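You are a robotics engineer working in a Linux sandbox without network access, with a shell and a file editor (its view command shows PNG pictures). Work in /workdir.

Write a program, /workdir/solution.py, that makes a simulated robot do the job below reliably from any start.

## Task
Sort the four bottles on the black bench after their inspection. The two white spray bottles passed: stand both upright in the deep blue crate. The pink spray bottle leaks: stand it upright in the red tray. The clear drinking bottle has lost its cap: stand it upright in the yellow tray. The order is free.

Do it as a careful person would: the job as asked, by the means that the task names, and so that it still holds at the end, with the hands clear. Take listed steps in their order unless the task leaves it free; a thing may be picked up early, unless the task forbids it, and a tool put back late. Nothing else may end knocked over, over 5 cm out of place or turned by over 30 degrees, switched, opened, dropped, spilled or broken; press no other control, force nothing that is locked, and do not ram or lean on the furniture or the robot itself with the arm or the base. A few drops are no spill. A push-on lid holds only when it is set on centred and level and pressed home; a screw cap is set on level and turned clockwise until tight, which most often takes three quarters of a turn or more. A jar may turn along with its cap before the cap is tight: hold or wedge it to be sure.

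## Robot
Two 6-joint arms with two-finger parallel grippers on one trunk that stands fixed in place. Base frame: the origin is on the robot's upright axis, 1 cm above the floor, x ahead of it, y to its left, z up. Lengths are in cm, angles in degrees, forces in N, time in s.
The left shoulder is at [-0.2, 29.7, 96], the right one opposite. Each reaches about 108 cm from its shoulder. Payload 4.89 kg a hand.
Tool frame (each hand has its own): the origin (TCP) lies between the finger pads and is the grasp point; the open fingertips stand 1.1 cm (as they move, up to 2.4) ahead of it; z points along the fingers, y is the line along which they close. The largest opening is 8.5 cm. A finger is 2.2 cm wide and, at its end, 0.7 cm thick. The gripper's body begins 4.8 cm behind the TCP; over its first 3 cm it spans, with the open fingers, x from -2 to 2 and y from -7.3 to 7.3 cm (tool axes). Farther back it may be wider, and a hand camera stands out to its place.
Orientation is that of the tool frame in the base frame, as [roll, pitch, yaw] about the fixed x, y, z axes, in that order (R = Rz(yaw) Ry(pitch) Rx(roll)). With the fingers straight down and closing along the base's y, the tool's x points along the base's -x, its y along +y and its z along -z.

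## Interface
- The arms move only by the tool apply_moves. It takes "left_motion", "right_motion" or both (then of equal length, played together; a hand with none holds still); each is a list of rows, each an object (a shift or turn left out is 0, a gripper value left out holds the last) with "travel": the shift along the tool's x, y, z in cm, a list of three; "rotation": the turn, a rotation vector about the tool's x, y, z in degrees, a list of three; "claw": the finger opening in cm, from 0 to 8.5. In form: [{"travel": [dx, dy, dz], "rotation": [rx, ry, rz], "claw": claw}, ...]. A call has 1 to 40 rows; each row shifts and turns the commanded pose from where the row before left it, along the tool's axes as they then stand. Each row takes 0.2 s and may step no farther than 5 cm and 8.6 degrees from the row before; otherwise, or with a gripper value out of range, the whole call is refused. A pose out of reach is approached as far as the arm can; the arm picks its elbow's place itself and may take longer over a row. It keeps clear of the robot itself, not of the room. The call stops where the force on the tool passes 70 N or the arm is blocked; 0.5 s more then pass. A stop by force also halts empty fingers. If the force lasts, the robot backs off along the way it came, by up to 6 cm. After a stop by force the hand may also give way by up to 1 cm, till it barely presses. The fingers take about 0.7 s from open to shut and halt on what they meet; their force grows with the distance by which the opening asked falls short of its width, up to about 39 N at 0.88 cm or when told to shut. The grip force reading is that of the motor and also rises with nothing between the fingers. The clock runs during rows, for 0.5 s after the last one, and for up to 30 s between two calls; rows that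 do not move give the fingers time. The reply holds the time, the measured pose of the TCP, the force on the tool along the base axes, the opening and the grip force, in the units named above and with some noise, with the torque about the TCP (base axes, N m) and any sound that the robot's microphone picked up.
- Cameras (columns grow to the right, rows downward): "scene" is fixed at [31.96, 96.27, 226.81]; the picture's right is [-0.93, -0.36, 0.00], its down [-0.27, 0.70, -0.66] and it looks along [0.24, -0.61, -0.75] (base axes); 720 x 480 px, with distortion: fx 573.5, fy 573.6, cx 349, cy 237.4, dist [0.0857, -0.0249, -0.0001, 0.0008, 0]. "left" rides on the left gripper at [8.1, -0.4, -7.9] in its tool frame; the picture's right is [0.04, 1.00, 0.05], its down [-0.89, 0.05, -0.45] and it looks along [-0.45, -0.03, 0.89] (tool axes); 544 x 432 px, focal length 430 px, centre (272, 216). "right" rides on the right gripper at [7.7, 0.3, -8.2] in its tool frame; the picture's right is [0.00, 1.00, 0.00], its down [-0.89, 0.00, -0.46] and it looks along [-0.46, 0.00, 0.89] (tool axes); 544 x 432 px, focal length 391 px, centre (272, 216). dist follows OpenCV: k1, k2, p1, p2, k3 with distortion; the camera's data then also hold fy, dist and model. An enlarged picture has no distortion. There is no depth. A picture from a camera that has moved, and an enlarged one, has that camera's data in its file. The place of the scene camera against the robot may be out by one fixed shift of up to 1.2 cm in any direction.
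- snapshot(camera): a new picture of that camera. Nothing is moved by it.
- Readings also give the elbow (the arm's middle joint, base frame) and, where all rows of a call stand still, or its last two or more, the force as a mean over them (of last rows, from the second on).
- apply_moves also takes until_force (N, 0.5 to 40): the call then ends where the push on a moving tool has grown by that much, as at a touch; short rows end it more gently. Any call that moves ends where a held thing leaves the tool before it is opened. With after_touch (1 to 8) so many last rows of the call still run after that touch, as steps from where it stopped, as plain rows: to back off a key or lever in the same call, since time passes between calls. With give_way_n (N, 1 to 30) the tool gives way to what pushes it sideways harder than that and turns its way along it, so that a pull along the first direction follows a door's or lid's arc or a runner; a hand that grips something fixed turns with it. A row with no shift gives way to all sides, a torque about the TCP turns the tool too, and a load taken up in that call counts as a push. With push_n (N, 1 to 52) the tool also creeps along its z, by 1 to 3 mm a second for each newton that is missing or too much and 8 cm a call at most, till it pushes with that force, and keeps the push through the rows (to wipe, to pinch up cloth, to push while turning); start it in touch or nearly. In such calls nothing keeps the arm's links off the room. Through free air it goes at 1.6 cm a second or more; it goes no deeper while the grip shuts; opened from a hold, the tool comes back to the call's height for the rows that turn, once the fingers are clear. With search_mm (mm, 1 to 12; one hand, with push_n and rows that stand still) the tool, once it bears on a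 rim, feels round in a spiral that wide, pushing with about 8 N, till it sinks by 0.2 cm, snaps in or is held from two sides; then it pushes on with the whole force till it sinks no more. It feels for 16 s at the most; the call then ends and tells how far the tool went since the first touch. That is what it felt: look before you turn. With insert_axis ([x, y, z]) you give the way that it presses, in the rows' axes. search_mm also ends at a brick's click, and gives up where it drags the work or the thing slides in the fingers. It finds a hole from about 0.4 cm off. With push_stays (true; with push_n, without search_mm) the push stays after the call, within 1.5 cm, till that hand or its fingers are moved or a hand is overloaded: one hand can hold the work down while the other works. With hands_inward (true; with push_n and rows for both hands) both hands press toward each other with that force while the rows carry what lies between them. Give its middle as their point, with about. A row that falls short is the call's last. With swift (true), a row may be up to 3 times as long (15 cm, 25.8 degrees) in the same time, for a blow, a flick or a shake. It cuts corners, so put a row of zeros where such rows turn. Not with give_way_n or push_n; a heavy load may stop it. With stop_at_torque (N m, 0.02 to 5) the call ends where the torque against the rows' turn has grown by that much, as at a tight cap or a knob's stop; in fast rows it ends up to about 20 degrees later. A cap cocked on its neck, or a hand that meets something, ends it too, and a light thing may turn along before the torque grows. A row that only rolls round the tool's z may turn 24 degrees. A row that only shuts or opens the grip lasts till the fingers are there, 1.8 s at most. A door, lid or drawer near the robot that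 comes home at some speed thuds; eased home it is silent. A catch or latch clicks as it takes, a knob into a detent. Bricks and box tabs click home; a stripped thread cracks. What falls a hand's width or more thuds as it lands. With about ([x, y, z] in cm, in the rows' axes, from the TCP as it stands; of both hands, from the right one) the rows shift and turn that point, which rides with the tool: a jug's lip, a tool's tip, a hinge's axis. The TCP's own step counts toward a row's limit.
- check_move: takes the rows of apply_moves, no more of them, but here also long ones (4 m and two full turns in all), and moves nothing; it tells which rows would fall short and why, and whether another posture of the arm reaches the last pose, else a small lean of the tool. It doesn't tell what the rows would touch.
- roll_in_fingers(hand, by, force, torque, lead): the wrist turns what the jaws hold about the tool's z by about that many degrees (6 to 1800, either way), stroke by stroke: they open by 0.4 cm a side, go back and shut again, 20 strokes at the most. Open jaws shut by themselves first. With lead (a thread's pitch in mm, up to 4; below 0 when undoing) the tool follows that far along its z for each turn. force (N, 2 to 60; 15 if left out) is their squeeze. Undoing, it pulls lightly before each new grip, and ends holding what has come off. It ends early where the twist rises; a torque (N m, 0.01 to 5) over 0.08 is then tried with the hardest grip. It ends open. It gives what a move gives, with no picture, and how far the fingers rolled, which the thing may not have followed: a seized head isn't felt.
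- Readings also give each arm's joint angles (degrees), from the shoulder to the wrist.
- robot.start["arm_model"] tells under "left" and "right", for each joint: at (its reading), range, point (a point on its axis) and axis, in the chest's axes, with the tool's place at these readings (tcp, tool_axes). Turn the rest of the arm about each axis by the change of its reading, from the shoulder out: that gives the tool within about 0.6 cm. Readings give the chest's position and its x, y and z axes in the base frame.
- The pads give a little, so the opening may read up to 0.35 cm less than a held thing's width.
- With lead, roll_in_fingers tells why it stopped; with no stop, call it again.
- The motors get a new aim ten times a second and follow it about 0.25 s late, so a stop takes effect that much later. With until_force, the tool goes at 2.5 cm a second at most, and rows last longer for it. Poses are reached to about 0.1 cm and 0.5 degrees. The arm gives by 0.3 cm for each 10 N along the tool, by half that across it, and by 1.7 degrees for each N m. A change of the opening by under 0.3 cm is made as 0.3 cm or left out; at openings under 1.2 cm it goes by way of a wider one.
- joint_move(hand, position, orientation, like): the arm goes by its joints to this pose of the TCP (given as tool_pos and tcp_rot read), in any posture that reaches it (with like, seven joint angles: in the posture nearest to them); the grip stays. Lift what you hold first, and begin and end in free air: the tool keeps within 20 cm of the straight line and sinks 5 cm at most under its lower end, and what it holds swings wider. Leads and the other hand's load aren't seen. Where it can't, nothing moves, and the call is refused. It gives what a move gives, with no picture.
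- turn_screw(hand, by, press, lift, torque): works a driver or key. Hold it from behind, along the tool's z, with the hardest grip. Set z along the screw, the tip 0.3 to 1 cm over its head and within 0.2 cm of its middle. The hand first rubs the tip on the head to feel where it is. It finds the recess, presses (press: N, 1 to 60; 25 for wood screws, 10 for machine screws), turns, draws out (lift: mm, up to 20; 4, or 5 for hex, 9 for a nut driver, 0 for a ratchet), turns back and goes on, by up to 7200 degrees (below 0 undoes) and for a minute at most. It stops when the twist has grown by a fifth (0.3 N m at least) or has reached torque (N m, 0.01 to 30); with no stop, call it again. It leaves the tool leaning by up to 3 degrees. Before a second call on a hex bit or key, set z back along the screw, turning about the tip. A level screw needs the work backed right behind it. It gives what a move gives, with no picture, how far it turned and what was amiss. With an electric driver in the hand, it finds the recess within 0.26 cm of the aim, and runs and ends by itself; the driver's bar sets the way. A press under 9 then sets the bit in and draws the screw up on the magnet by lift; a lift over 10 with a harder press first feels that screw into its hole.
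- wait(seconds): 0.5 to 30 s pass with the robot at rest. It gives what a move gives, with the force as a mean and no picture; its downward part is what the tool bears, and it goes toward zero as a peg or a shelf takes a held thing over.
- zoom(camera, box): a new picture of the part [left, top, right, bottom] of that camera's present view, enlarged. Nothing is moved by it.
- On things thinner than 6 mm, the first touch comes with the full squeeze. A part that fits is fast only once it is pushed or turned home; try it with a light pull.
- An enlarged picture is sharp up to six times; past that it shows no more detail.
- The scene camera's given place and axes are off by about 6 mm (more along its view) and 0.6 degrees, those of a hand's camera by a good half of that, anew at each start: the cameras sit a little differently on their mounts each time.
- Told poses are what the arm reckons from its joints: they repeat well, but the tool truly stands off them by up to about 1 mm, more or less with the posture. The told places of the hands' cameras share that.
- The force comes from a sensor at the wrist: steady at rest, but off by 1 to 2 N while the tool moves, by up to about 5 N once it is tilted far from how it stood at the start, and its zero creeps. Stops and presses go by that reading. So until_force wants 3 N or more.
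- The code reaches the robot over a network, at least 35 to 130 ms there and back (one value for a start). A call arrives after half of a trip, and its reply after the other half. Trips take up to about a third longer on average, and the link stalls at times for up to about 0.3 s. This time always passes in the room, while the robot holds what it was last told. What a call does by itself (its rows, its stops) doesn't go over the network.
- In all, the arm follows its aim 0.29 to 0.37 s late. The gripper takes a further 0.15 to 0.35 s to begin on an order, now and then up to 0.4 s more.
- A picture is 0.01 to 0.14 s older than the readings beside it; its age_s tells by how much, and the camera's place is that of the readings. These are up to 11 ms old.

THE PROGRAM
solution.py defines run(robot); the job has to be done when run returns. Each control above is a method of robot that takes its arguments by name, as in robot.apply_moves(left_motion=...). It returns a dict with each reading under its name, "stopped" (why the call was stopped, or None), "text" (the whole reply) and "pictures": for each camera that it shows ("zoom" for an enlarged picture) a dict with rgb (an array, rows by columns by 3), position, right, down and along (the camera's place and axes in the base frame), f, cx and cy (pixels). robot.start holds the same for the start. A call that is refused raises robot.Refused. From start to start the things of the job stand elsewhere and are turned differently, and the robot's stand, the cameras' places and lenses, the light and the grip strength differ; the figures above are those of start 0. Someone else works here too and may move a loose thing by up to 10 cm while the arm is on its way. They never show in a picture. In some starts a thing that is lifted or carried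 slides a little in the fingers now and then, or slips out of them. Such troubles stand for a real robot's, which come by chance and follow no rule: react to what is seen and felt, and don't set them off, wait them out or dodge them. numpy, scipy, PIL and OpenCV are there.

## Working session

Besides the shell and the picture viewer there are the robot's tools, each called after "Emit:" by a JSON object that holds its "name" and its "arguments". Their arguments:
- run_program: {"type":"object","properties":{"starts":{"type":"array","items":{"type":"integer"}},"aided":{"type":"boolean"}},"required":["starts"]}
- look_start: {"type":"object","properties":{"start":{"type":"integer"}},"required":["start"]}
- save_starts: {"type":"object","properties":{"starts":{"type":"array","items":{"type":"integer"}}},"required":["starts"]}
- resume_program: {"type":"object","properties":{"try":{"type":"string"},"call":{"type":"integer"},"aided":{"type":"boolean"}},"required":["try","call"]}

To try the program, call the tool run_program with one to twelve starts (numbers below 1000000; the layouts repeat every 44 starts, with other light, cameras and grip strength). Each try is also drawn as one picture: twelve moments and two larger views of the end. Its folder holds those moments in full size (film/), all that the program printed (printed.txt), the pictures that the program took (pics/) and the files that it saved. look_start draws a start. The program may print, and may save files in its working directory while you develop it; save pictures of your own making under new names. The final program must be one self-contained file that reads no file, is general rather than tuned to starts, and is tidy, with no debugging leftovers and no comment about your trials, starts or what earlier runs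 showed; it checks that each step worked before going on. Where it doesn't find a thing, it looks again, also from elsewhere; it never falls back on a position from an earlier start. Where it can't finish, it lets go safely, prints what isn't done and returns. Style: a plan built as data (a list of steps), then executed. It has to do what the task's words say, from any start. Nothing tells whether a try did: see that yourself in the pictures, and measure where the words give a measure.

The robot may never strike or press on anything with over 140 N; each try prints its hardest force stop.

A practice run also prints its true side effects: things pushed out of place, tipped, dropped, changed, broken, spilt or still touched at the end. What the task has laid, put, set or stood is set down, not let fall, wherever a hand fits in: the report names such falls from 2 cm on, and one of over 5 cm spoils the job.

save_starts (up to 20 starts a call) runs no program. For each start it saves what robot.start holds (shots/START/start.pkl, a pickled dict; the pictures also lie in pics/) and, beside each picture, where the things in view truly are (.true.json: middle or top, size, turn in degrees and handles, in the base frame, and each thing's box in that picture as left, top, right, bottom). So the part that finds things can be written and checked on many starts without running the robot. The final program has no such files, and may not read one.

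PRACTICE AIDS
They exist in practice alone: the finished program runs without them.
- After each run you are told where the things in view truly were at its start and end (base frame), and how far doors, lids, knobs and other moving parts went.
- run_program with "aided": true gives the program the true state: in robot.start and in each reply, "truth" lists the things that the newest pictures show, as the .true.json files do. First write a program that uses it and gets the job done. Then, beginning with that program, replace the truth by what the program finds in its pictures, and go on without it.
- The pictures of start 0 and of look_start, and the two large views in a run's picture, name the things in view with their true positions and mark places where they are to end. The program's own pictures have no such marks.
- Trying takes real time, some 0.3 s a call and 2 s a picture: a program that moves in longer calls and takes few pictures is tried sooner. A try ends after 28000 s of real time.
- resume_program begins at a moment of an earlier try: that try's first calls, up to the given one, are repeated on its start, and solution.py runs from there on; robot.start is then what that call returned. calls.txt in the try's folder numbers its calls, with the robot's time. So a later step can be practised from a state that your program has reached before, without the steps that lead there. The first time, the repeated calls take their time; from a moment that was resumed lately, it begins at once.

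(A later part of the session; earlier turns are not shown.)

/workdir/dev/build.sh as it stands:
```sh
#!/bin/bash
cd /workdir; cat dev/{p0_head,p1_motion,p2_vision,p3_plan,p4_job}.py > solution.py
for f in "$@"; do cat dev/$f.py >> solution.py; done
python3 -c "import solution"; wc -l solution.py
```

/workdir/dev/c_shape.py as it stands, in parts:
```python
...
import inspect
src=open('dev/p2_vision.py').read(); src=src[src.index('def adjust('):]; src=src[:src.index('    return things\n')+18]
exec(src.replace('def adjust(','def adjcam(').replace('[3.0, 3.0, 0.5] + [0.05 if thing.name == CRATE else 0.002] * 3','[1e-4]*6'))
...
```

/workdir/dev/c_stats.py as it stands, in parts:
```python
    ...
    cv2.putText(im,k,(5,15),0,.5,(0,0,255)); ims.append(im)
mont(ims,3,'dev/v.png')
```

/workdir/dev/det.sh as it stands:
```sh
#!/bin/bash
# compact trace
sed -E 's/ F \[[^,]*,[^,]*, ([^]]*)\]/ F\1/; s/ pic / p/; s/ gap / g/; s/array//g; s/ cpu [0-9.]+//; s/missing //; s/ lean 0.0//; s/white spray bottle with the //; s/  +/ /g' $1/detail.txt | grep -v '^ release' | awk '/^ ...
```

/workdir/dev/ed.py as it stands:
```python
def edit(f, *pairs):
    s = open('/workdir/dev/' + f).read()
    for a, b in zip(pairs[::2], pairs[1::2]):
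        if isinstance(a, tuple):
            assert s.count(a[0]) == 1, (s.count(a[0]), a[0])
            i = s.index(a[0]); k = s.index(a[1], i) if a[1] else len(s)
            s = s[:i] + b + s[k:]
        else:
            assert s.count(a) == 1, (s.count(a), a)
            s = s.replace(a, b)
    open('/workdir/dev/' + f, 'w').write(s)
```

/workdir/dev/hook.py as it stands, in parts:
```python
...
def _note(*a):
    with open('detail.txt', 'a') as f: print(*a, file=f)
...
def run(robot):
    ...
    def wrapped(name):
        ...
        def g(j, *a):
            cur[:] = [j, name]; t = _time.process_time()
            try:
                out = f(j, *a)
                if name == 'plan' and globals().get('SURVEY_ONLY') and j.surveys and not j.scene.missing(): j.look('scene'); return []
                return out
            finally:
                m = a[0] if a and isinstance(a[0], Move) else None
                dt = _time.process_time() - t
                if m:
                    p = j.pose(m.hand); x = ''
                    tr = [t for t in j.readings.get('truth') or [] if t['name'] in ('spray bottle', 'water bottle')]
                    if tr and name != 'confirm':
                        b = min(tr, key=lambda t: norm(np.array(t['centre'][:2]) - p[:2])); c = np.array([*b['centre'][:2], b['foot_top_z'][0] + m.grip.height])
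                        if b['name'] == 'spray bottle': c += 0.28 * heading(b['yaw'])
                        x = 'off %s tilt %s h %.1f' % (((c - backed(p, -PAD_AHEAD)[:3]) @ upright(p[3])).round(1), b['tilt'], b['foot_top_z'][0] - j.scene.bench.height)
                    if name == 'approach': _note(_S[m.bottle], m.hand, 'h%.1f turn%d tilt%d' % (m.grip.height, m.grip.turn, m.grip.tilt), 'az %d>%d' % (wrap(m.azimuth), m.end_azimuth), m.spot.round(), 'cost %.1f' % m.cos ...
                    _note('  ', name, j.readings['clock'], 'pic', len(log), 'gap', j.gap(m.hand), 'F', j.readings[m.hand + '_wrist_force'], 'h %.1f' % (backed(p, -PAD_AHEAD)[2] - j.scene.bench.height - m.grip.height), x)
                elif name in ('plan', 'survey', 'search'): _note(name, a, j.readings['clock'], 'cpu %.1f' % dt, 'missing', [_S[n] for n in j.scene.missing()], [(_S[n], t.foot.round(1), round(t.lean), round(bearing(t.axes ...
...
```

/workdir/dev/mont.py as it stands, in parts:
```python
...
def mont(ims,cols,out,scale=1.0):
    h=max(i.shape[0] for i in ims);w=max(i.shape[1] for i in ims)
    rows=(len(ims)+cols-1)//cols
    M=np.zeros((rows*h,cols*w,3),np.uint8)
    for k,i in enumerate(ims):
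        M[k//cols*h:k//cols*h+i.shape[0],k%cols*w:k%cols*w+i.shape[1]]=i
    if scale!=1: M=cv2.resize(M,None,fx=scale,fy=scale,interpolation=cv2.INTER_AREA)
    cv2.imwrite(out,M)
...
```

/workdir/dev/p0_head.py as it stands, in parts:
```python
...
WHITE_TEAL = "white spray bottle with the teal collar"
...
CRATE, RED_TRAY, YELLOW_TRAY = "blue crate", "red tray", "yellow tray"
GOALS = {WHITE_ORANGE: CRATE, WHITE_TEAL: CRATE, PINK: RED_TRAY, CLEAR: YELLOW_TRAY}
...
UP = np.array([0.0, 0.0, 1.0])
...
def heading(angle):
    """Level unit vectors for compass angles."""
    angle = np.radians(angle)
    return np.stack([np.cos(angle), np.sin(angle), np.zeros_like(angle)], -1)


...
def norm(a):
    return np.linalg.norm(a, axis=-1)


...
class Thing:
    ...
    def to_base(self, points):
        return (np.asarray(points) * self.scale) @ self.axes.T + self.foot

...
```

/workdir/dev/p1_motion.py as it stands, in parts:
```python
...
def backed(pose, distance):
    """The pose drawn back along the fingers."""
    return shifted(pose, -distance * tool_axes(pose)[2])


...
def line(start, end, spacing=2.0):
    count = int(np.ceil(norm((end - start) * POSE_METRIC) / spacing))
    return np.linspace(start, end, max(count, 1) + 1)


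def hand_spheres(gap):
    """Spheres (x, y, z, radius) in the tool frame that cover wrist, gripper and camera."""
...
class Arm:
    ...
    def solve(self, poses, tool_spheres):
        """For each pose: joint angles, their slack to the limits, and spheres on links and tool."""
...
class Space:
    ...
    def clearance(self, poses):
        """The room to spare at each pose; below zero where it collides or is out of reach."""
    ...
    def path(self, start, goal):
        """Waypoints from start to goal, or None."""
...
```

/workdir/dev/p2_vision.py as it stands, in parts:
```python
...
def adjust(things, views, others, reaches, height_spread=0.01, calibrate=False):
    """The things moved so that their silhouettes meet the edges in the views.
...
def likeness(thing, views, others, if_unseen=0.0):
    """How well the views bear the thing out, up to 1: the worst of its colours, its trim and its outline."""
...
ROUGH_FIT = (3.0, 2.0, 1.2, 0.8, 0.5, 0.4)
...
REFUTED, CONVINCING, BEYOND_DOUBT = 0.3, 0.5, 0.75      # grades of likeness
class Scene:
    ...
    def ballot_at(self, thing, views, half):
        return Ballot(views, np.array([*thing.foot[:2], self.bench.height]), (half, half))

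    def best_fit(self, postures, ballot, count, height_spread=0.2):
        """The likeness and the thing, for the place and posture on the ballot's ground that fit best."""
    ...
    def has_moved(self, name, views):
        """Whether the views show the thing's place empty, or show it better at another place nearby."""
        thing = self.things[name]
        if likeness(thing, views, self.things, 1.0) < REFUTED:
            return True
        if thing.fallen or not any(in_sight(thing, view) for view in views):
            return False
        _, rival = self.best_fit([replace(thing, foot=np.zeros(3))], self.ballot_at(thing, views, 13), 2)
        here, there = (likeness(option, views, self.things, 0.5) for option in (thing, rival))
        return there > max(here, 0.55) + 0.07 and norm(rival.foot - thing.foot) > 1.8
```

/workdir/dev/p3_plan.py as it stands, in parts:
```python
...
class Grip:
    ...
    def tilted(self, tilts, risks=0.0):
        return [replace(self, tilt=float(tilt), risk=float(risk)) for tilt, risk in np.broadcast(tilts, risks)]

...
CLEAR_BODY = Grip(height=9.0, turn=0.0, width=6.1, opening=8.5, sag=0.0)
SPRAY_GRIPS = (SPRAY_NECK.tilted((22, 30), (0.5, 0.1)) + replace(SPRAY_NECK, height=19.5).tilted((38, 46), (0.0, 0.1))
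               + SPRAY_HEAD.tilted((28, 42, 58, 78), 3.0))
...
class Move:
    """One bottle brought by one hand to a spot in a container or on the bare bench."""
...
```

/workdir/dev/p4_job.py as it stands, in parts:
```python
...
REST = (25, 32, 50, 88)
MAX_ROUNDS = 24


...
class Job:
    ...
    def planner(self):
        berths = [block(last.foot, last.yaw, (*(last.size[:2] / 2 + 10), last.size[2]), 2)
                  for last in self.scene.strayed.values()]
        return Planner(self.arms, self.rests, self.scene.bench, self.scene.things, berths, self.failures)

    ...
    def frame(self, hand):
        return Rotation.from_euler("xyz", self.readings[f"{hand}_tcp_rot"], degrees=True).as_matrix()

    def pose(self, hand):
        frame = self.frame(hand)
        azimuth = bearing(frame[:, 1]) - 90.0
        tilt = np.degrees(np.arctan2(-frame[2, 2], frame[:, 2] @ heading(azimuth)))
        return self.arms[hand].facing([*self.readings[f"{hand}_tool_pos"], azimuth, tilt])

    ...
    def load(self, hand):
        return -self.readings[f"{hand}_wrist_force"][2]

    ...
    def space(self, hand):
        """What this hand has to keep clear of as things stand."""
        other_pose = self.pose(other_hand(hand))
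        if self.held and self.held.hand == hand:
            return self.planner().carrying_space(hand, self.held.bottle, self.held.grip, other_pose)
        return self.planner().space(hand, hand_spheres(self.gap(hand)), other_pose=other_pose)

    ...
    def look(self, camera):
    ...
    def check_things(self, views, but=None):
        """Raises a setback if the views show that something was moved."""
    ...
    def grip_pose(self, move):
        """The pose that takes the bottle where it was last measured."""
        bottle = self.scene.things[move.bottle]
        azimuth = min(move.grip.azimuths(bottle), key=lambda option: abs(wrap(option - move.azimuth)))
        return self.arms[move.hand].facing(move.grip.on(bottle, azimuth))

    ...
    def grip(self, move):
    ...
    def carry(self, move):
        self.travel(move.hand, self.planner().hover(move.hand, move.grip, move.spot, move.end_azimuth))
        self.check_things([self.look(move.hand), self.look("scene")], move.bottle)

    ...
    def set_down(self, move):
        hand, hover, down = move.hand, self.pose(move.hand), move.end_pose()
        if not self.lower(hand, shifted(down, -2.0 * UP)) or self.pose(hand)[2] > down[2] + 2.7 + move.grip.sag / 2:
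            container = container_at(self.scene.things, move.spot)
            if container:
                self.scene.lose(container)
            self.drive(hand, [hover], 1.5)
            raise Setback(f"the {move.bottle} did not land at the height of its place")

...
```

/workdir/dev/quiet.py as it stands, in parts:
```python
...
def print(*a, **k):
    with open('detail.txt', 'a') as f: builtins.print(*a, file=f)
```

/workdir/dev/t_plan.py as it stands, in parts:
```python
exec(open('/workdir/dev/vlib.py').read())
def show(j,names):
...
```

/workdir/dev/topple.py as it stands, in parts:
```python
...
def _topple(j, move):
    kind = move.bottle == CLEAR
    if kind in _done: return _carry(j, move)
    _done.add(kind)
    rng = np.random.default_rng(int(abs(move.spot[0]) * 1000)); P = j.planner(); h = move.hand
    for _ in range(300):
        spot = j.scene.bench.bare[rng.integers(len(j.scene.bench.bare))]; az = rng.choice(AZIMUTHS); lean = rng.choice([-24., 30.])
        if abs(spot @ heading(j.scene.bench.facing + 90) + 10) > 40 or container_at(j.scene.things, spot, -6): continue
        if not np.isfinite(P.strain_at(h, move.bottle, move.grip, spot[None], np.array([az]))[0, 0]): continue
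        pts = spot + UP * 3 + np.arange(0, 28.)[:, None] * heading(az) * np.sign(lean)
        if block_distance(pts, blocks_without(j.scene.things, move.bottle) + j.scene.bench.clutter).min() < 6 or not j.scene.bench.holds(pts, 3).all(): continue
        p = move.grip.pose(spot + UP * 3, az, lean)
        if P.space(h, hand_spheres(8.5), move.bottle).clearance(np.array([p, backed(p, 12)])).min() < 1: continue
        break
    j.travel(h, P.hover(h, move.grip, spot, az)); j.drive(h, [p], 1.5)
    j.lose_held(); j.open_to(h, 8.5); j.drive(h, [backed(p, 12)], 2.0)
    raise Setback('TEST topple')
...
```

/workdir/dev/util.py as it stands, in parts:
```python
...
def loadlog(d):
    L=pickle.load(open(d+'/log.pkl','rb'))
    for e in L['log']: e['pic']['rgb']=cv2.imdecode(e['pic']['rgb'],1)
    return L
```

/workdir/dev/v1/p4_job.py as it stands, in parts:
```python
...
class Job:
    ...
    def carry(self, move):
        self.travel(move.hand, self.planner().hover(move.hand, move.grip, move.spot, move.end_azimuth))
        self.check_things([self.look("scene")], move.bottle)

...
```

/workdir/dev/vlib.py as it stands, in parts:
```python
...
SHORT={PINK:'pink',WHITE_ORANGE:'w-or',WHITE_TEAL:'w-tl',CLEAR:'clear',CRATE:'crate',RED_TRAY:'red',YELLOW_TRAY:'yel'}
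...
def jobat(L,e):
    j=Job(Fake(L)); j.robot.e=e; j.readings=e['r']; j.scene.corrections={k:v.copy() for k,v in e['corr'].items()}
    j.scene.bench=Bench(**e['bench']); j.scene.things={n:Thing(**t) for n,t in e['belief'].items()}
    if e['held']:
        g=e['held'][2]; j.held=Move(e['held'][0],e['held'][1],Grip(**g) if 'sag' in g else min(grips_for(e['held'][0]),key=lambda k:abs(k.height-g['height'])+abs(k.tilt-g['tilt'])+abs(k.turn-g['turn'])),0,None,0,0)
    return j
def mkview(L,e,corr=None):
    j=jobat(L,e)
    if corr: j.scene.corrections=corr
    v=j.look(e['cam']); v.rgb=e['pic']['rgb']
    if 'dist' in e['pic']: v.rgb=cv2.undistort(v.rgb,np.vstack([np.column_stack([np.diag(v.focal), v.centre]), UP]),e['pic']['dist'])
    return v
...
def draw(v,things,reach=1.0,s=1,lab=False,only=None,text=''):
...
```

```bash
cd /workdir && cat > dev/gaps.py <<'E'
import sys,re
for d in sys.argv[1:]:
    out=[]
    for l in open(d+'/detail.txt'):
        w=l.split()
        if w[0] in('pink','w-or','w-tl','clear'): out.append('| '+w[0][:1 if w[0][0]!='w' else 4].replace('w-','')+w[2][1:3]+'/'+w[4][4:])
        elif w[0] in('grip','lift','carry','swing','set_down'):
            g=float(w[5])
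            if w[0]=='grip' or abs(g-last)>0.02: out.append(('' if w[0]=='grip' else w[0][0])+('OUT' if w[0]!='grip' and g>last+1 and g<8.2 else 'T' if g>8.2 else '%.2f'%g))
            last=g
            if w[0]=='set_down' and 'h' in w: out.append('h'+w[w.index('h')+1])
    print(d[5:].replace('_start','.'),' '.join(out))
E
python3 dev/gaps.py runs/01[0-2]_*
```

```text
010.0 | or19/38 | or19/46 3.25 h0.4 | tl19/38 | tl19/46 | tl19/30 | tl25/58 | tl25/78 2.39 h0.0 | tl19/46 3.25 h0.4 | p19/30 3.07 h0.4 | c19/45 2.73 h0.4
010.7 | tl19/38 3.20 s3.16 h0.7 | p19/30 3.24 l3.08 h0.7 | c19/55 3.12 l2.68 h0.7 | or19/46 3.24 h0.7
011.1 | or19/38 3.25 | p19/38 3.25 | tl19/38 3.25 | tl19/46 3.25 | c19/20 2.64
011.10 | p19/46 3.24 | tl19/38 3.20 c3.12 | or19/46 3.24 | c19/36 2.72
011.13 | or19/38 3.23 l3.44 | p19/46 3.23 | tl25/58 2.40 | c19/45 2.72 l2.69 cOUT | c19/28 2.69 c2.64
011.17 | p19/38 3.25 | or19/46 3.25 | or19/46 3.25 | tl25/28 2.41 | c19/55 3.08 l2.69
011.21 | p19/38 3.23 | tl19/38 3.23 | or19/46 3.23 l3.32 | c19/55 3.00 l2.69 cOUT | c19/45 2.96 l2.69 s2.60
011.25 | p19/38 3.23 | or19/46 3.23 | c19/36 2.70 lOUT | c19/36 2.70
011.28 | or19/46 3.23 | tl19/38 3.23 | tl19/46 3.23 | c19/45 2.71 | p25/42 2.41
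011.33 | tl19/46 3.24 | p19/38 3.24 l3.40 c3.31 | or25/28 2.60 | c19/45 2.81 l2.76
011.5 | tl19/46 3.24 | p19/46 3.24 l3.31 | or19/46 3.24 l3.36 s3.29 | c19/28 2.65 l2.60 c2.53
011.9 | or19/46 3.25 | p19/46 3.25 | tl19/38 3.25 | c19/36 2.80 l2.63 cOUT
012.1 | or19/38 | p19/38 3.25 cT | p19/46 3.25 h0.7 | or19/38 | tl19/46 3.25 h0.1 | tl19/38 3.19 h0.5 | or19/46 3.25 cOUT | or19/-25 | or19/-10 3.04 h-16.3 | or19/10 3.04 h0.4 | or19/46 3.25 cOUT | or19/-25 3.07 h-16.2 | or19/42 3.35 sOUT | or19/138 3.19 s3.25 h0.3 | or25/42 2.45 h0.6 | c19/20 2.64 cT | c19/45 2.88 l2.73 cOUT | c19/55 3.07 l2.51 h10.1
012.10 | p19/46 3.24 cT | p19/-25 3.04 h-16.2 | p19/10 3.04 h0.5 | p19/38 3.24 h0.6 | tl19/38 3.20 c3.08 h1.0 | or19/46 3.24 h0.5 | c19/36 2.72 cT | c19/55 3.16 l2.68 cOUT | c19/45 2.80 l2.72 h0.9
012.17 | p19/38 3.25 cT | or19/46 3.25 h0.1 | or19/46 3.25 h0.1 | p19/-10 3.00 h-16.5 | p19/10 3.05 h0.4 | p19/30 3.08 h0.5 | or19/30 | or19/38 | or19/46 3.25 h0.5 | tl19/38 3.25 h0.6 | c19/55 | c19/45 2.77 l2.72 cT | c19/45 2.77 l2.72 h0.8
012.5 | tl19/46 3.24 h0.0 | tl19/38 3.20 s3.13 h0.6 | or19/46 3.24 h0.8 | p19/38 3.24 h0.5 | c19/28 2.65 lOUT | c19/20 2.60 cT | c19/55 3.13 l2.71 c2.69 h1.1
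```

```bash
cd /workdir && cat > dev/alarms.py <<'E'
exec(open('/workdir/dev/vlib.py').read())
ims=[]; n=0
for d in sys.argv[1:]:
    L=loadlog(d); G=L['log']
    for i,e in enumerate(G):
        if e['tag'] not in('approach','carry'): continue
        if e['cam']=='scene': V=[mkview(L,k) for k in G[i-1:i+1] if k['tag']==e['tag']]
        elif G[i-1]['cam']=='scene' and G[i-1]['tag']==e['tag']=='approach': V=[mkview(L,e)]
        else: continue
        S=jobat(L,e).scene
        tgt=e['held'][0] if e['held'] else min([k for k in GOALS if k in S.things],key=lambda k:norm(S.things[k].to_base([0,0,19])-backed(jobat(L,e).pose(V[0].camera),-8)[:3]))
        for name in list(S.things):
            if name==tgt: continue
            n+=1
            if S.has_moved(name,V):
                t=S.things[name]; a=likeness(t,V,S.things,1.0); la=likeness.last
                _,r=S.best_fit([replace(t,foot=np.zeros(3))],S.ballot_at(t,V,13),2); b=likeness(r,V,S.things,0.5)
                print(d[5:],i,e['tag'],len(V),SHORT[name],'%.2f'%a,la,'rival %.2f'%b,likeness.last,r.foot-t.foot)
                ims.append(draw(V[0],S.things,only=name,text='%s %d %s'%(d[5:],i,SHORT[name])))
print(n)
if ims: mont(ims[:9],3,'dev/v.png',0.7)
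E
python3 dev/alarms.py runs/012_*; python3 - <<'E'
exec(open('/workdir/dev/vlib.py').read())
L=loadlog('runs/012_start1')
for i,e in enumerate(L['log']):
    if e['cam']=='scene' and 88<i<118:
        S=jobat(L,e).scene; f=adjust([S.things[CRATE]],[mkview(L,e)],S.things,ROUGH_FIT)[0]; print(i,e['r']['clock'],e['tag'],f.foot[:2],round(f.yaw,1),end=' | ')
E
```

```text
012_start1 24 approach 1 w-tl 0.85 [(0.97, 28), (1.0, 1), (0.85, 61)] rival 0.80 [(0.75, 27), (1.0, 1), (0.8, 61)] [ 5.78 -4.19  0.02]
012_start1 45 approach 1 w-tl 0.84 [(0.98, 29), (1.0, 1), (0.84, 61)] rival 0.82 [(0.78, 30), (1.0, 1), (0.82, 61)] [ 5.82 -4.18 -0.03]
012_start1 73 approach 1 yel 0.79 [(0.58, 12), (1.0, 1), (0.85, 34)] rival 0.68 [(0.65, 17), (1.0, 1), (0.68, 34)] [-1.03  1.51 -0.06]
012_start17 24 approach 1 clear 0.79 [(0.9, 23), (1.0, 1), (0.79, 58)] rival 0.79 [(0.59, 27), (1.0, 1), (0.79, 59)] [ 2.89 -0.08  0.02]
012_start17 40 carry 2 w-tl 0.70 [(0.68, 31), (1.25, 2), (0.7, 54)] rival 0.73 [(0.46, 25), (1.0, 1), (0.74, 50)] [-0.13 -2.49 -0.01]
012_start17 67 approach 2 clear 0.73 [(0.78, 13), (1.0, 1), (0.73, 50)] rival 0.69 [(0.4, 10), (1.0, 1), (0.69, 28)] [-0.06  4.73  0.01]
012_start17 73 approach 2 clear 0.77 [(0.78, 13), (1.0, 1), (0.77, 51)] rival 0.69 [(0.4, 10), (1.0, 1), (0.69, 28)] [-0.03  4.73 -0.06]
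012_start17 87 approach 1 clear 0.89 [(1.0, 20), (1.0, 1), (0.89, 47)] rival 0.79 [(0.75, 24), (1.0, 1), (0.79, 53)] [ 0.39 -2.89 -0.04]
012_start17 94 approach 1 yel 0.96 [(1.0, 8), (1.0, 1), (0.96, 27)] rival 0.70 [(0.65, 17), (1.0, 1), (0.7, 27)] [-0.66 -5.78  0.01]
677
89 469.0 approach [82.14 42.67] -6.1 | 94 508.1 view_scene [82.45 44.29] -9.7 | 96 515.3 approach [82.43 44.28] -9.8 | 99 540.3 confirm [82.44 44.3 ] -9.7 | 101 552.4 approach [82.43 44.3 ] -9.7 | 106 596.1 view_scene [82.44 44.28] -9.8 | 108 609.9 approach [82.36 44.15] -9.6 | 111 640.9 confirm [82.44 44.29] -9.8 | 113 649.2 approach [82.45 44.28] -9.7 | 116 669.0 carry [82.46 44.34] -9.7 | 
```

View /workdir/dev/v.png

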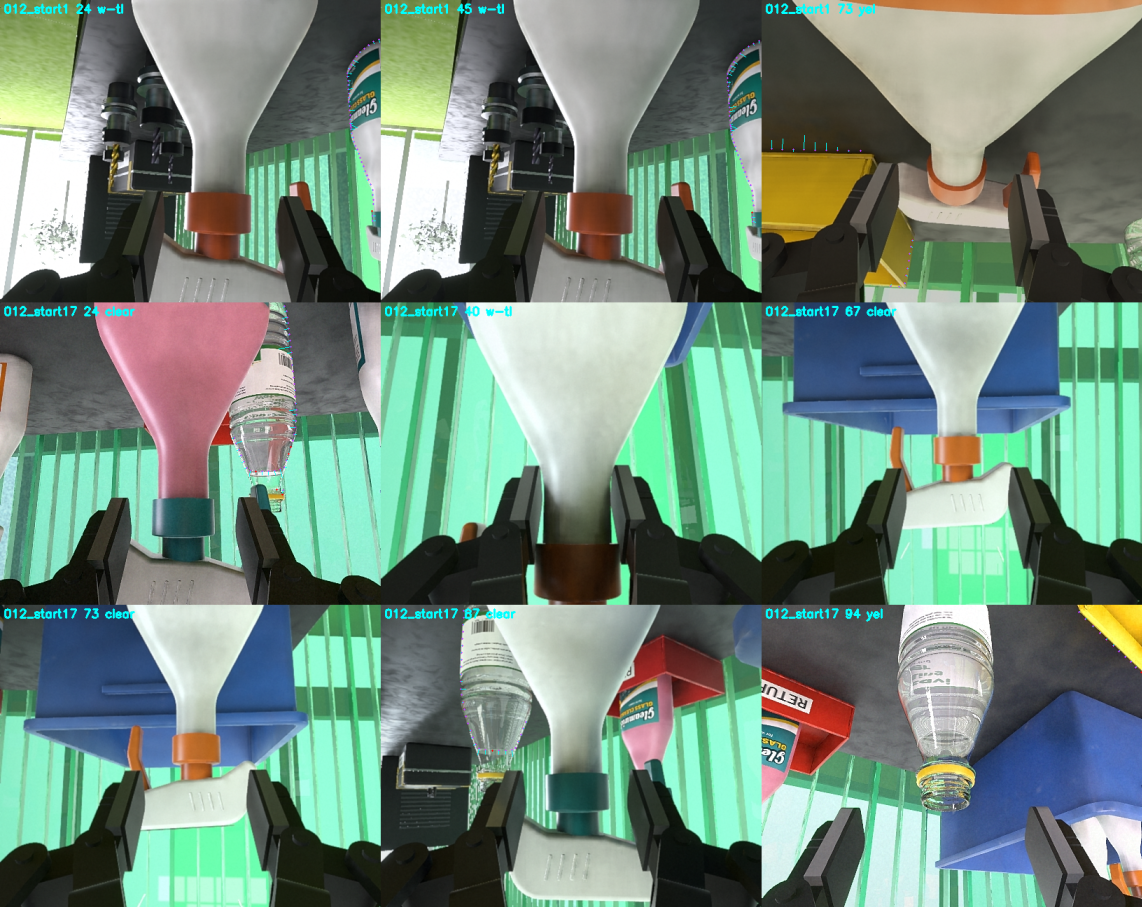

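```bash
cd /workdir && python3 - <<'E'
exec(open('/workdir/dev/ed.py').read())
edit('p2_vision.py',
('''        if likeness(thing, views, self.things, 1.0) < REFUTED''',None),
'''        score = likeness(thing, views, self.things, 1.0)
        if thing.fallen or not REFUTED < score < BEYOND_DOUBT:
            return score <= REFUTED
        rival_score, rival = self.best_fit([replace(thing, foot=np.zeros(3))], self.ballot_at(thing, views, 13), 2)
        return rival_score > max(score + 0.08, CONVINCING) and norm(rival.foot - thing.foot) > 1.8


''')
edit('p3_plan.py','SPRAY_NECK.tilted((22, 30), (0.5, 0.1))','SPRAY_NECK.tilted((22, 30), (0.1, 0.0))','(38, 46), (0.0, 0.1))','(38, 46), (0.5, 1.0))')
edit('p4_job.py','MAX_ROUNDS = 24\n','MAX_ROUNDS = 45\nLANDING_SLACK = 4.2   # a bottle that lands higher than this has met a rim\n',
'down[2] + 2.7 + move.grip.sag / 2','down[2] + LANDING_SLACK',
'self.check_things([self.look(move.hand), self.look("scene")], move.bottle)','self.check_things([self.look("scene")], move.bottle)')
edit('topple.py','rng.choice([-24., 30.])','rng.choice([-42., 45.])','spot + UP * 3, az, lean','spot + UP * (2.6 if move.grip.turn or kind else 4), az, lean')
E
python3 dev/alarms.py runs/012_*; dev/build.sh topple hook
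```

```text
677
1750 solution.py
```

Emit:
{"name": "run_program", "arguments": {"starts": [2,3,4,6,8]}}

```text
start 2: the program ran to its end; ended at 468 s after 192 calls; force stops 0; side effects: water tipped; picture: runs/013_start2/film.png
truly, at the start (base frame, cm): spray bottle middle [73.1, -29.4, 111.9], turned -104.0 degrees; parts tray middle [76.4, -48.4, 101.1], turned 166.0 degrees; spray bottle middle [62.4, -30.6, 111.9], turned 99.0 degrees; grey tote middle [85.8, 22.0, 106.9], turned 4.0 degrees; spray bottle middle [91.9, -7.8, 111.9], turned 32.0 degrees; water bottle middle [102.9, -21.8, 109.0], turned -146.0 degrees; parts tray middle [50.8, -2.0, 101.1], turned -51.0 degrees; second spray bottle trigger middle [63.0, -34.2, 120.9], turned to -0.0 degrees (shut 0.0, open 20.0)
truly, at the end (base frame, cm): spray bottle middle [76.7, -48.4, 112.3], turned 177.0 degrees; parts tray middle [76.4, -48.4, 101.1], turned 166.0 degrees; spray bottle middle [79.7, 15.5, 112.3], turned 29.0 degrees; grey tote middle [85.8, 22.0, 106.9], turned 4.0 degrees; spray bottle middle [74.9, 27.2, 112.3], turned 27.0 degrees; water bottle middle [46.7, -40.7, 101.5], turned 152.0 degrees; parts tray middle [50.8, -2.0, 101.1], turned -51.0 degrees
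truly, parts that move: second spray bottle trigger turns from 0 (shut) to 20 (open) degrees: -0 at the start, -0 to -0 on the way, -0 at the end; spray bottle trigger turns from 0 (shut) to 20 (open) degrees: -0 at the start, -0 to -0 on the way, -0 at the end; third spray bottle trigger turns from 0 (shut) to 20 (open) degrees: -0 at the start, -0 to -0 on the way, -0 at the end
Setback in step 'carry': there is no free way
Setback in step 'approach': the arm fell short
Setback in step 'carry': TEST topple
Setback in step 'release': stopped in row 3 (right hand): the arm was blocked (hand on something outside); the commanded pose is now the measured one
Setback in step 'approach': stopped in row 29 (right hand): the arm was blocked (forearm on something outside); the commanded pose is now the measured one
Setback in step 'approach': there is no free way
Setback in step 'rest': there is no free way
Setback in step 'rest': there is no free way
Setback in step 'rest': there is no free way
Setback in step 'rest': there is no free way
Setback in step 'rest': there is no free way
Setback in step 'rest': there is no free way
Setback in step 'rest': there is no free way
Setback in step 'rest': there is no free way
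Setback in step 'rest': there is no free way
Setback in step 'rest': there is no free way
Setback in step 'rest': there is no free way
Setback in step 'rest': there is no free way
Setback in step 'rest': there is no free way
Setback in step 'rest': there is no free way
Setback in step 'rest': there is no free way
Setback in step 'rest': there is no free way
Setback in step 'rest': there is no free way
Setback in step 'rest': there is no free way
Setback in step 'rest': there is no free way
Setback in step 'rest': there is no free way
Setback in step 'rest': there is no free way
Setback in step 'rest': there is no free way
Setback in step 'rest': there is no free way
Setback in step 'rest': there is no free way
Setback in step 'rest': there is no free way
Setback in step 'rest': there is no free way
Setback in step 'rest': there is no free way
Setback in step 'rest': there is no free way
Setback in step 'rest': there is no free way
Setback in step 'rest': there is no free way
Setback in step 'rest': there is no free way
Setback in step 'rest': there is no free way
Setback in step 'rest': there is no free way
Setback in step 'rest': there is no free way
Setback in step 'rest': there is no free way
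Setback in step 'rest': there is no free way
Setback in step 'rest': there is no free way
Not done: the clear drinking bottle does not stand in the yellow tray.

start 3: the program ran to its end; ended at 395 s after 174 calls; force stops 0; side effects: none; picture: runs/013_start3/film.png
truly, at the start (base frame, cm): spray bottle middle [74.8, -8.5, 111.6], turned 9.0 degrees; parts tray middle [63.8, 12.6, 100.8], turned 154.0 degrees; spray bottle middle [44.0, -11.1, 111.6], turned -78.0 degrees; grey tote middle [88.4, 34.2, 106.6], turned 169.0 degrees; spray bottle middle [47.1, -22.7, 111.6], turned -41.0 degrees; water bottle middle [92.2, -2.4, 108.7], turned 144.0 degrees; parts tray middle [81.5, -42.0, 100.8], turned 69.0 degrees; third spray bottle trigger middle [44.3, -20.3, 120.6], turned to -0.0 degrees (shut 0.0, open 20.0); second spray bottle trigger middle [43.2, -7.5, 120.6], turned to -0.0 degrees (shut 0.0, open 20.0); spray bottle trigger middle [71.2, -9.1, 120.6], turned to -0.0 degrees (shut 0.0, open 20.0)
truly, at the end (base frame, cm): spray bottle middle [63.7, 12.5, 112.0], turned 139.0 degrees; parts tray middle [63.8, 12.6, 100.8], turned 154.0 degrees; spray bottle middle [95.4, 33.1, 111.9], turned -118.0 degrees; grey tote middle [88.4, 34.2, 106.6], turned 169.0 degrees; spray bottle middle [76.7, 36.1, 111.9], turned 73.0 degrees; water bottle middle [81.4, -41.9, 109.1], turned 106.0 degrees; parts tray middle [81.5, -42.0, 100.8], turned 69.0 degrees
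truly, parts that move: third spray bottle trigger turns from 0 (shut) to 20 (open) degrees: -0 at the start, -0 to -0 on the way, -0 at the end; second spray bottle trigger turns from 0 (shut) to 20 (open) degrees: -0 at the start, -0 to -0 on the way, -0 at the end; spray bottle trigger turns from 0 (shut) to 20 (open) degrees: -0 at the start, -0 to -0 on the way, -0 at the end
Setback in step 'carry': there is no free way
Setback in step 'carry': the arm fell short
Setback in step 'carry': the arm fell short
All four bottles stand where they belong.

start 4: the program ran to its end; ended at 361 s after 169 calls; force stops 0; side effects: none; picture: runs/013_start4/film.png
truly, at the start (base frame, cm): spray bottle middle [82.2, -42.1, 111.0], turned -132.0 degrees; parts tray middle [94.1, -18.7, 100.3], turned 30.0 degrees; spray bottle middle [73.5, -1.7, 111.0], turned 15.0 degrees; grey tote middle [79.8, 37.1, 106.2], turned -3.0 degrees; spray bottle middle [51.5, -11.5, 111.0], turned 107.0 degrees; water bottle middle [94.4, 3.4, 108.2], turned -128.0 degrees; parts tray middle [68.1, 10.6, 100.3], turned 16.0 degrees; third spray bottle trigger middle [52.6, -15.0, 120.1], turned to -0.0 degrees (shut 0.0, open 20.0); second spray bottle trigger middle [69.9, -2.6, 120.1], turned to -0.0 degrees (shut 0.0, open 20.0)
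truly, at the end (base frame, cm): spray bottle middle [92.2, -19.4, 111.4], turned -121.0 degrees; parts tray middle [94.1, -18.7, 100.3], turned 30.0 degrees; spray bottle middle [86.3, 36.5, 111.4], turned 89.0 degrees; grey tote middle [79.8, 37.1, 106.2], turned -3.0 degrees; spray bottle middle [73.8, 43.7, 111.4], turned 149.0 degrees; water bottle middle [66.1, 10.1, 108.6], turned -134.0 degrees; parts tray middle [68.1, 10.6, 100.3], turned 16.0 degrees
truly, parts that move: third spray bottle trigger turns from 0 (shut) to 20 (open) degrees: -0 at the start, -0 to -0 on the way, -0 at the end; second spray bottle trigger turns from 0 (shut) to 20 (open) degrees: -0 at the start, -0 to -0 on the way, -0 at the end; spray bottle trigger turns from 0 (shut) to 20 (open) degrees: -0 at the start, -0 to -0 on the way, -0 at the end
Setback in step 'carry': there is no free way
Setback in step 'carry': the arm fell short
Setback in step 'carry': the arm fell short
All four bottles stand where they belong.

start 6: the program ran to its end; ended at 421 s after 199 calls; force stops 0; side effects: none; picture: runs/013_start6/film.png
truly, at the start (base frame, cm): spray bottle middle [44.4, -14.7, 110.8], turned 30.0 degrees; parts tray middle [91.8, -10.5, 100.1], turned -148.0 degrees; spray bottle middle [61.7, -36.4, 110.8], turned 83.0 degrees; grey tote middle [75.9, 37.8, 106.8], turned -4.0 degrees; spray bottle middle [73.4, -3.1, 110.8], turned 52.0 degrees; water bottle middle [94.6, 9.3, 108.0], turned 119.0 degrees; parts tray middle [57.3, 14.7, 100.1], turned -3.0 degrees; spray bottle trigger middle [41.3, -16.5, 119.8], turned to -0.0 degrees (shut 0.0, open 20.0); tool holder middle [47.1, -35.4, 105.0], turned -139.0 degrees; third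 spray bottle trigger middle [71.2, -6.0, 119.8], turned to -0.0 degrees (shut 0.0, open 20.0)
truly, at the end (base frame, cm): spray bottle middle [89.6, -11.6, 111.2], turned 74.0 degrees; parts tray middle [91.8, -10.5, 100.1], turned -148.0 degrees; spray bottle middle [68.4, 31.8, 111.2], turned 17.0 degrees; grey tote middle [75.9, 37.8, 106.8], turned -4.0 degrees; spray bottle middle [81.9, 37.1, 111.2], turned 74.0 degrees; water bottle middle [59.2, 14.7, 108.4], turned 74.0 degrees; parts tray middle [57.3, 14.7, 100.1], turned -3.0 degrees; tool holder middle [42.7, -52.7, 105.4], turned -138.0 degrees; tool holder middle [40.5, -66.3, 105.6], turned -89.0 degrees
truly, parts that move: spray bottle trigger turns from 0 (shut) to 20 (open) degrees: -0 at the start, -0 to -0 on the way, -0 at the end; third spray bottle trigger turns from 0 (shut) to 20 (open) degrees: -0 at the start, -0 to -0 on the way, -0 at the end; second spray bottle trigger turns from 0 (shut) to 20 (open) degrees: -0 at the start, -0 to -0 on the way, -0 at the end
Setback in step 'carry': there is no free way
Setback in step 'carry': the arm fell short
Setback in step 'carry': the arm fell short
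Setback in step 'carry': the white spray bottle with the orange collar did not stay in place
Setback in step 'approach': the white spray bottle with the orange collar did not stay in place
All four bottles stand where they belong.

start 8: the program ran to its end; ended at 339 s after 170 calls; force stops 0; side effects: none; picture: runs/013_start8/film.png
truly, at the start (base frame, cm): spray bottle middle [63.9, -46.9, 112.1], turned 151.0 degrees; parts tray middle [89.8, -50.7, 101.3], turned -46.0 degrees; spray bottle middle [49.4, -37.5, 112.1], turned 128.0 degrees; grey tote middle [74.0, 33.1, 107.3], turned 10.0 degrees; spray bottle middle [73.3, -0.8, 112.1], turned -18.0 degrees; water bottle middle [64.8, -15.1, 109.2], turned 130.0 degrees; parts tray middle [55.8, 1.1, 101.3], turned -8.0 degrees; second spray bottle trigger middle [51.7, -40.4, 121.1], turned to -0.0 degrees (shut 0.0, open 20.0)
truly, at the end (base frame, cm): spray bottle middle [90.0, -50.7, 112.5], turned 132.0 degrees; parts tray middle [89.8, -50.7, 101.3], turned -46.0 degrees; spray bottle middle [79.9, 34.0, 112.5], turned 76.0 degrees; grey tote middle [74.0, 33.1, 107.3], turned 10.0 degrees; spray bottle middle [68.5, 25.6, 112.5], turned 30.0 degrees; water bottle middle [54.0, 1.6, 109.6], turned 148.0 degrees; parts tray middle [55.8, 1.1, 101.3], turned -8.0 degrees
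truly, parts that move: second spray bottle trigger turns from 0 (shut) to 20 (open) degrees: -0 at the start, -0 to -0 on the way, -0 at the end; spray bottle trigger turns from 0 (shut) to 20 (open) degrees: -0 at the start, -0 to -0 on the way, -0 at the end; third spray bottle trigger turns from 0 (shut) to 20 (open) degrees: -0 at the start, -0 to -0 on the way, -0 at the end
Setback in step 'carry': there is no free way
Setback in step 'carry': there is no free way
All four bottles stand where they belong.
```

```bash
cd /workdir && dev/det.sh runs/013_start2 | grep -v '^plan'; dev/det.sh runs/013_start3 | grep -v '^plan' | cut -c1-250;  python3 dev/alarms.py runs/013_start6
```

```text
survey () 68.1 [] []
w-or left h25.0 turn0 tilt28 az -81>0 [91. 28. 99.] cost 5.0|approach 102 p25|grip g2.4 F-0.2 h -0.0 |lift g2.4 F-8.9 h 7.4 |carry g2.4 F-8.9 h 7.4 
w-or right h19.1 turn90 tilt30 az 14>-45 [ 55. -45. 98.] cost 1.4|approach 156 p31|grip g3.08 F0.2 h 0.1 |lift g3.08 F-7.6 h 7.7 |carry g3.08 F-6.4 h 7.5 |set_down g3.08 F-5.7 h 0.2 |confirm 180 p34
w-or left h19.1 turn90 tilt30 az -45>-60 [80. 16. 99.] cost 2.8|approach 194 p37|grip g3.08 F-0.4 h -0.1 |lift g3.08 F-8.8 h 7.4 |carry g3.08 F-8.0 h 24.3 |set_down g3.08 F-7.6 h 0.3 |confirm 230 p40
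pink right h19.1 turn90 tilt30 az -12>-90 [ 76. -48. 99.] cost 2.3|approach 241 p43|grip g3.08 F0.8 h 0.1 |lift g3.08 F-7.8 h 7.5 |carry g3.08 F-6.9 h 13.0 |set_down g3.08 F-4.6 h 0.4 |confirm 267 p46
w-tl right h25.0 turn0 tilt28 az 31>30 [ 70. -15. 98.] cost 3.2|approach 271 p46
w-tl right h25.0 turn0 tilt42 az 31>45 [ 75. -20. 98.] cost 3.3|approach 279 p49|grip g2.4 F0.2 h 0.1 |lift g2.4 F-7.9 h 7.6 |carry g2.4 F-8.1 h 7.6 |set_down g2.4 F-5.9 h 0.1 |confirm 300 p52
w-tl left h19.5 turn90 tilt46 az -45>-60 [75. 27. 99.] cost 4.8|approach 311 p55|grip g3.24 F-0.5 h -0.1 |lift g3.24 F-8.9 h 7.4 |carry g3.24 F-9.0 h 24.3 |set_down g3.24 F-7.6 h 0.4 |confirm 344 p58
clear right h19.8 turn0 tilt36 az 0>45 [50. -0. 99.] cost 4.9|approach 355 p61|grip g2.72 F0.1 h 0.4 |lift g2.72 F-4.8 h 4.8 |carry g8.52 F-1.0 h 8.6 
search ('clear drinking bottle',) 400.7 [] [('clear', ([ 67.1, -25.2, 101.5]), 89, 31)]
clear right h9.0 turn0 tilt180 az -149>270 [ 57. -35. 98.] cost 6.7|approach 410 p68|grip g5.96 F0.4 h -5.8 |swing g5.96 F-6.2 h 0.9 |set_down g5.96 F-6.1 h 2.6 
clear right h19.8 turn0 tilt55 az -15>45 [50. -0. 99.] cost 4.7|approach 448 p68
clear right h19.8 turn0 tilt45 az -30>45 [50. -0. 99.] cost 4.8|approach 448 p68

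survey () 66.3 [] []
pink left h19.1 turn90 tilt30 az -81>60 [64. 13. 99.] cost 2.3|approach 101 p25|grip g3.15 F1.7 h -0.1 |lift g3.15 F-6.0 h 7.3 |carry g3.15 F-6.0 h 7.3 
pink left h19.5 turn90 tilt38 az -36>45 [64. 13. 99.] cost 2.7|approach 145 p31|grip g3.26 F3.7 h -0.2 |lift g3.26 F-4.7 h 7.3 |carry g3.26 F-7.5 h 13.0 |set_down g3.26 F-5.1 h 0.3 |confirm 171 p34
w-or right h19.1 turn90 tilt30 az 11>45 [55. 40. 98.] cost 4.3|approach 185 p37|grip g3.07 F-0.6 h -0.1 |lift g3.07 F-9.2 h 7.4 |carry g3.07 F-9.0 h 7.2 |set_down g3.07 F-6.9 h -0.0 |confirm 208 p40
w-or left h19.1 turn90 tilt30 az 45>-30 [95. 33. 99.] cost 5.7|approach 220 p43|grip g3.07 F2.1 h -0.1 |lift g3.07 F-7.7 h 7.3 |carry g3.07 F-3.8 h 24.3 |set_down g3.07 F-2.5 h 0.3 |confirm 252 p46
w-tl left h19.5 turn90 tilt46 az -130>-15 [77. 36. 99.] cost 3.7|approach 262 p49|grip g3.26 F-1.8 h -0.1 |lift g3.26 F-9.5 h 7.5 |carry g3.26 F-4.3 h 24.5 |set_down g3.26 F-2.1 h 0.3 |confirm 298 p52
clear right h19.8 turn0 tilt45 az 30>0 [ 81. -42. 99.] cost 4.7|approach 310 p55|grip g2.85 F-0.2 h 0.0 |lift g2.74 F-6.9 h 4.5 |carry g2.77 F33.3 h -0.9 
clear right h19.8 turn0 tilt55 az 30>0 [ 81. -42. 99.] cost 4.7|approach 345 p61|grip g2.85 F-1.0 h -0.0 |lift g2.66 F-6.6 h 4.5 |carry g2.66 F-6.1 h 9.9 |set_down g2.66 F-2.6 h 0.7 |confirm 366 p64
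013_start6 43 carry 1 w-or 0.25 [(0.95, 65), (0.25, 4), (0.89, 135)] rival 0.50 [(0.85, 65), (0.5, 2), (0.82, 133)] [-0.02 -0.21  0.  ]
013_start6 53 approach 2 w-or 0.25 [(0.98, 102), (0.25, 4), (0.91, 206)] rival 0.25 [(0.9, 102), (0.25, 4), (0.86, 206)] [-0.04  0.18  0.06]
132
```

View /workdir/runs/013_start2/film.png

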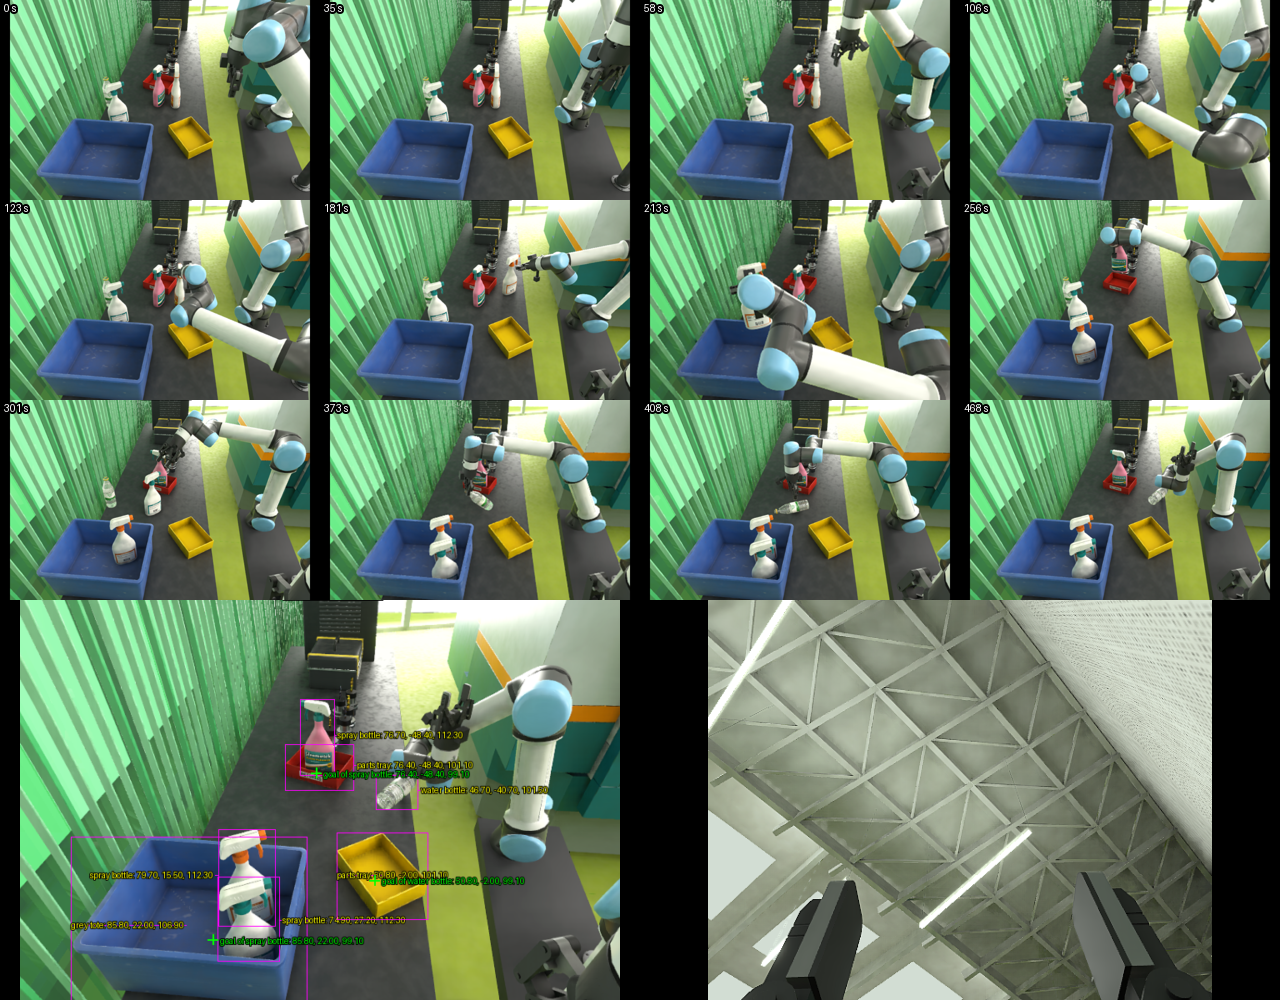

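```bash
cd /workdir && python3 - <<'E'
exec(open('/workdir/dev/ed.py').read())
s=open('dev/p4_job.py').read()
if 'tilt = np.degrees(np.arctan2(-frame' in s:
  edit('p4_job.py','tilt = np.degrees(np.arctan2(-frame[2, 2], frame[:, 2] @ heading(azimuth)))','tilt = 90.0 - np.degrees(np.arctan2(frame[:, 2] @ heading(azimuth), -frame[2, 2]))')
  edit('hook.py','''                return out
''','''                return out
            except Setback as t:
                if 'short' in str(t) or 'stopped' in str(t): _note('TEXT', j.readings['text'][:700].replace(chr(10), ' '))
                raise
''')
exec(open('/workdir/dev/vlib.py').read())
L=pickle.load(open('runs/013_start2/log.pkl','rb')); e=L['log'][45]; j=jobat(L,e)
g=SPRAY_GRIPS[4]; m=Move(WHITE_TEAL,'right',g,31,None,0,0)
S=j.planner().space('right',hand_spheres(7.0)); w=S.path(j.pose('right'),backed(j.grip_pose(m),10)); print(np.array(w))
P=np.vstack([line(a,b,6) for a,b in zip(w[:-1],w[1:])]); J=S.arm.solve(P,S.tool_spheres)[0]; print(np.column_stack([J.round(),S.clearance(P)]))
print(L['log'][46]['r'].keys())
E
grep -n -A4 '^1[01][0-9] 26[6-7]' runs/013_start2/calls.txt | head -12
```

```text
[[ 76.4  -39.2  123.22 -89.97  29.7 ]
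 [ 80.66 -15.26 126.14  18.81  27.97]
 [ 84.1  -12.61 128.46  31.43  28.  ]]
[[  8.    36.    44.    65.   149.   106.     4.41]
 [ 11.    29.    59.    93.   150.    84.     4.03]
 [ 13.    25.    69.   118.   148.    62.     4.97]
 [ 14.    23.    75.   138.   141.    43.     7.17]
 [ 14.    21.    80.   150.   131.    29.     8.68]
 [ 13.    19.    83.   158.   120.    18.     8.46]
 [ 11.    18.    85.   162.   107.    10.     7.88]
 [  9.    17.    85.   164.    93.     2.     6.35]
 [  7.    18.    83.   163.    79.    -6.     5.53]
 [  7.    18.    83.   163.    79.    -6.     5.53]
 [  6.    21.    78.   159.    73.    -9.     4.36]
 [  5.    24.    72.   155.    67.   -13.     3.79]]
dict_keys(['stopped', 'text', 'clock', 'left_tool_pos', 'left_tcp_rot', 'left_wrist_force', 'left_torque', 'left_finger_gap', 'left_grip_force', 'left_joint angles', 'left_elbow', 'right_tool_pos', 'right_tcp_rot', 'right_wrist_force', 'right_torque', 'right_finger_gap', 'right_grip_force', 'right_joint angles', 'right_elbow', "right joints allow a turn about the tool's z of", 'chest position', 'chest axes'])
115:115 267.8 s apply_moves
116:116 267.9 s snapshot
117-117 268.0 s snapshot
118-118 269.8 s apply_moves
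119-119 271.4 s apply_moves
120-120 277.7 s apply_moves
```

```bash
cd /workdir && cat > dev/x1.py <<'E'

def run(robot):
    r = robot.start
    print(r['stopped'], r['text'][:500])
E
dev/build.sh x1
```

```text
1683 solution.py
```

Emit:
{"name": "resume_program", "arguments": {"try": "013_start2", "call": 119}}

```text
start 2: the program ran to its end; ended at 271 s after 0 calls; force stops 0; side effects: none; picture: runs/014_start2/film.png
truly, at the start (base frame, cm): spray bottle middle [73.1, -29.4, 111.9], turned -104.0 degrees; parts tray middle [76.4, -48.4, 101.1], turned 166.0 degrees; spray bottle middle [62.4, -30.6, 111.9], turned 99.0 degrees; grey tote middle [85.8, 22.0, 106.9], turned 4.0 degrees; spray bottle middle [91.9, -7.8, 111.9], turned 32.0 degrees; water bottle middle [102.9, -21.8, 109.0], turned -146.0 degrees; parts tray middle [50.8, -2.0, 101.1], turned -51.0 degrees; second spray bottle trigger middle [63.0, -34.2, 120.9], turned to -0.0 degrees (shut 0.0, open 20.0)
truly, at the end (base frame, cm): spray bottle middle [76.7, -48.4, 112.3], turned 177.0 degrees; parts tray middle [76.4, -48.4, 101.1], turned 166.0 degrees; spray bottle middle [79.7, 15.5, 112.3], turned 29.0 degrees; grey tote middle [85.8, 22.0, 106.9], turned 4.0 degrees; spray bottle middle [91.9, -7.8, 111.9], turned 32.0 degrees; water bottle middle [102.9, -21.8, 109.0], turned -146.0 degrees; parts tray middle [50.8, -2.0, 101.1], turned -51.0 degrees; spray bottle trigger middle [80.4, -48.5, 121.3], turned to -0.0 degrees (shut 0.0, open 20.0); third spray bottle trigger middle [88.7, -9.8, 120.9], turned to -0.0 degrees (shut 0.0, open 20.0); tool holder middle [75.2, -62.1, 106.0], turned -72.0 degrees; tool holder middle [70.9, -70.7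, 106.2], turned -63.0 degrees
truly, parts that move: second spray bottle trigger turns from 0 (shut) to 20 (open) degrees: -0 at the start, -0 to -0 on the way, -0 at the end; spray bottle trigger turns from 0 (shut) to 20 (open) degrees: -0 at the start, -0 to -0 on the way, -0 at the end; third spray bottle trigger turns from 0 (shut) to 20 (open) degrees: -0 at the start, -0 to -0 on the way, -0 at the end
None clock: 271.4
left_tool_pos: [34.84, 55.51, 145.75]
left_tcp_rot: [179.9, 2.0, -155.1]
left_wrist_force: [-0.3, -0.1, -0.7]
left_torque: [0.02, -0.02, 0.01]
left_finger_gap: 4.72
left_grip_force: 0.2
left_joint angles: [-50.6, -7.3, 0.0, 44.0, 38.5, 89.2, -25.7]
left_elbow: [3.1, 37.4, 138.2]
right_tool_pos: [77.19, -34.88, 123.79]
right_tcp_rot: [-179.9, 60.6, 109.4]
right_wrist_force: [-0.1, -1.5, 0.9]
right_torque: [0.26, -0.05, 0.07]
right_finger_gap: 7.0
right_grip_force: 0.1
right_joint ang
```

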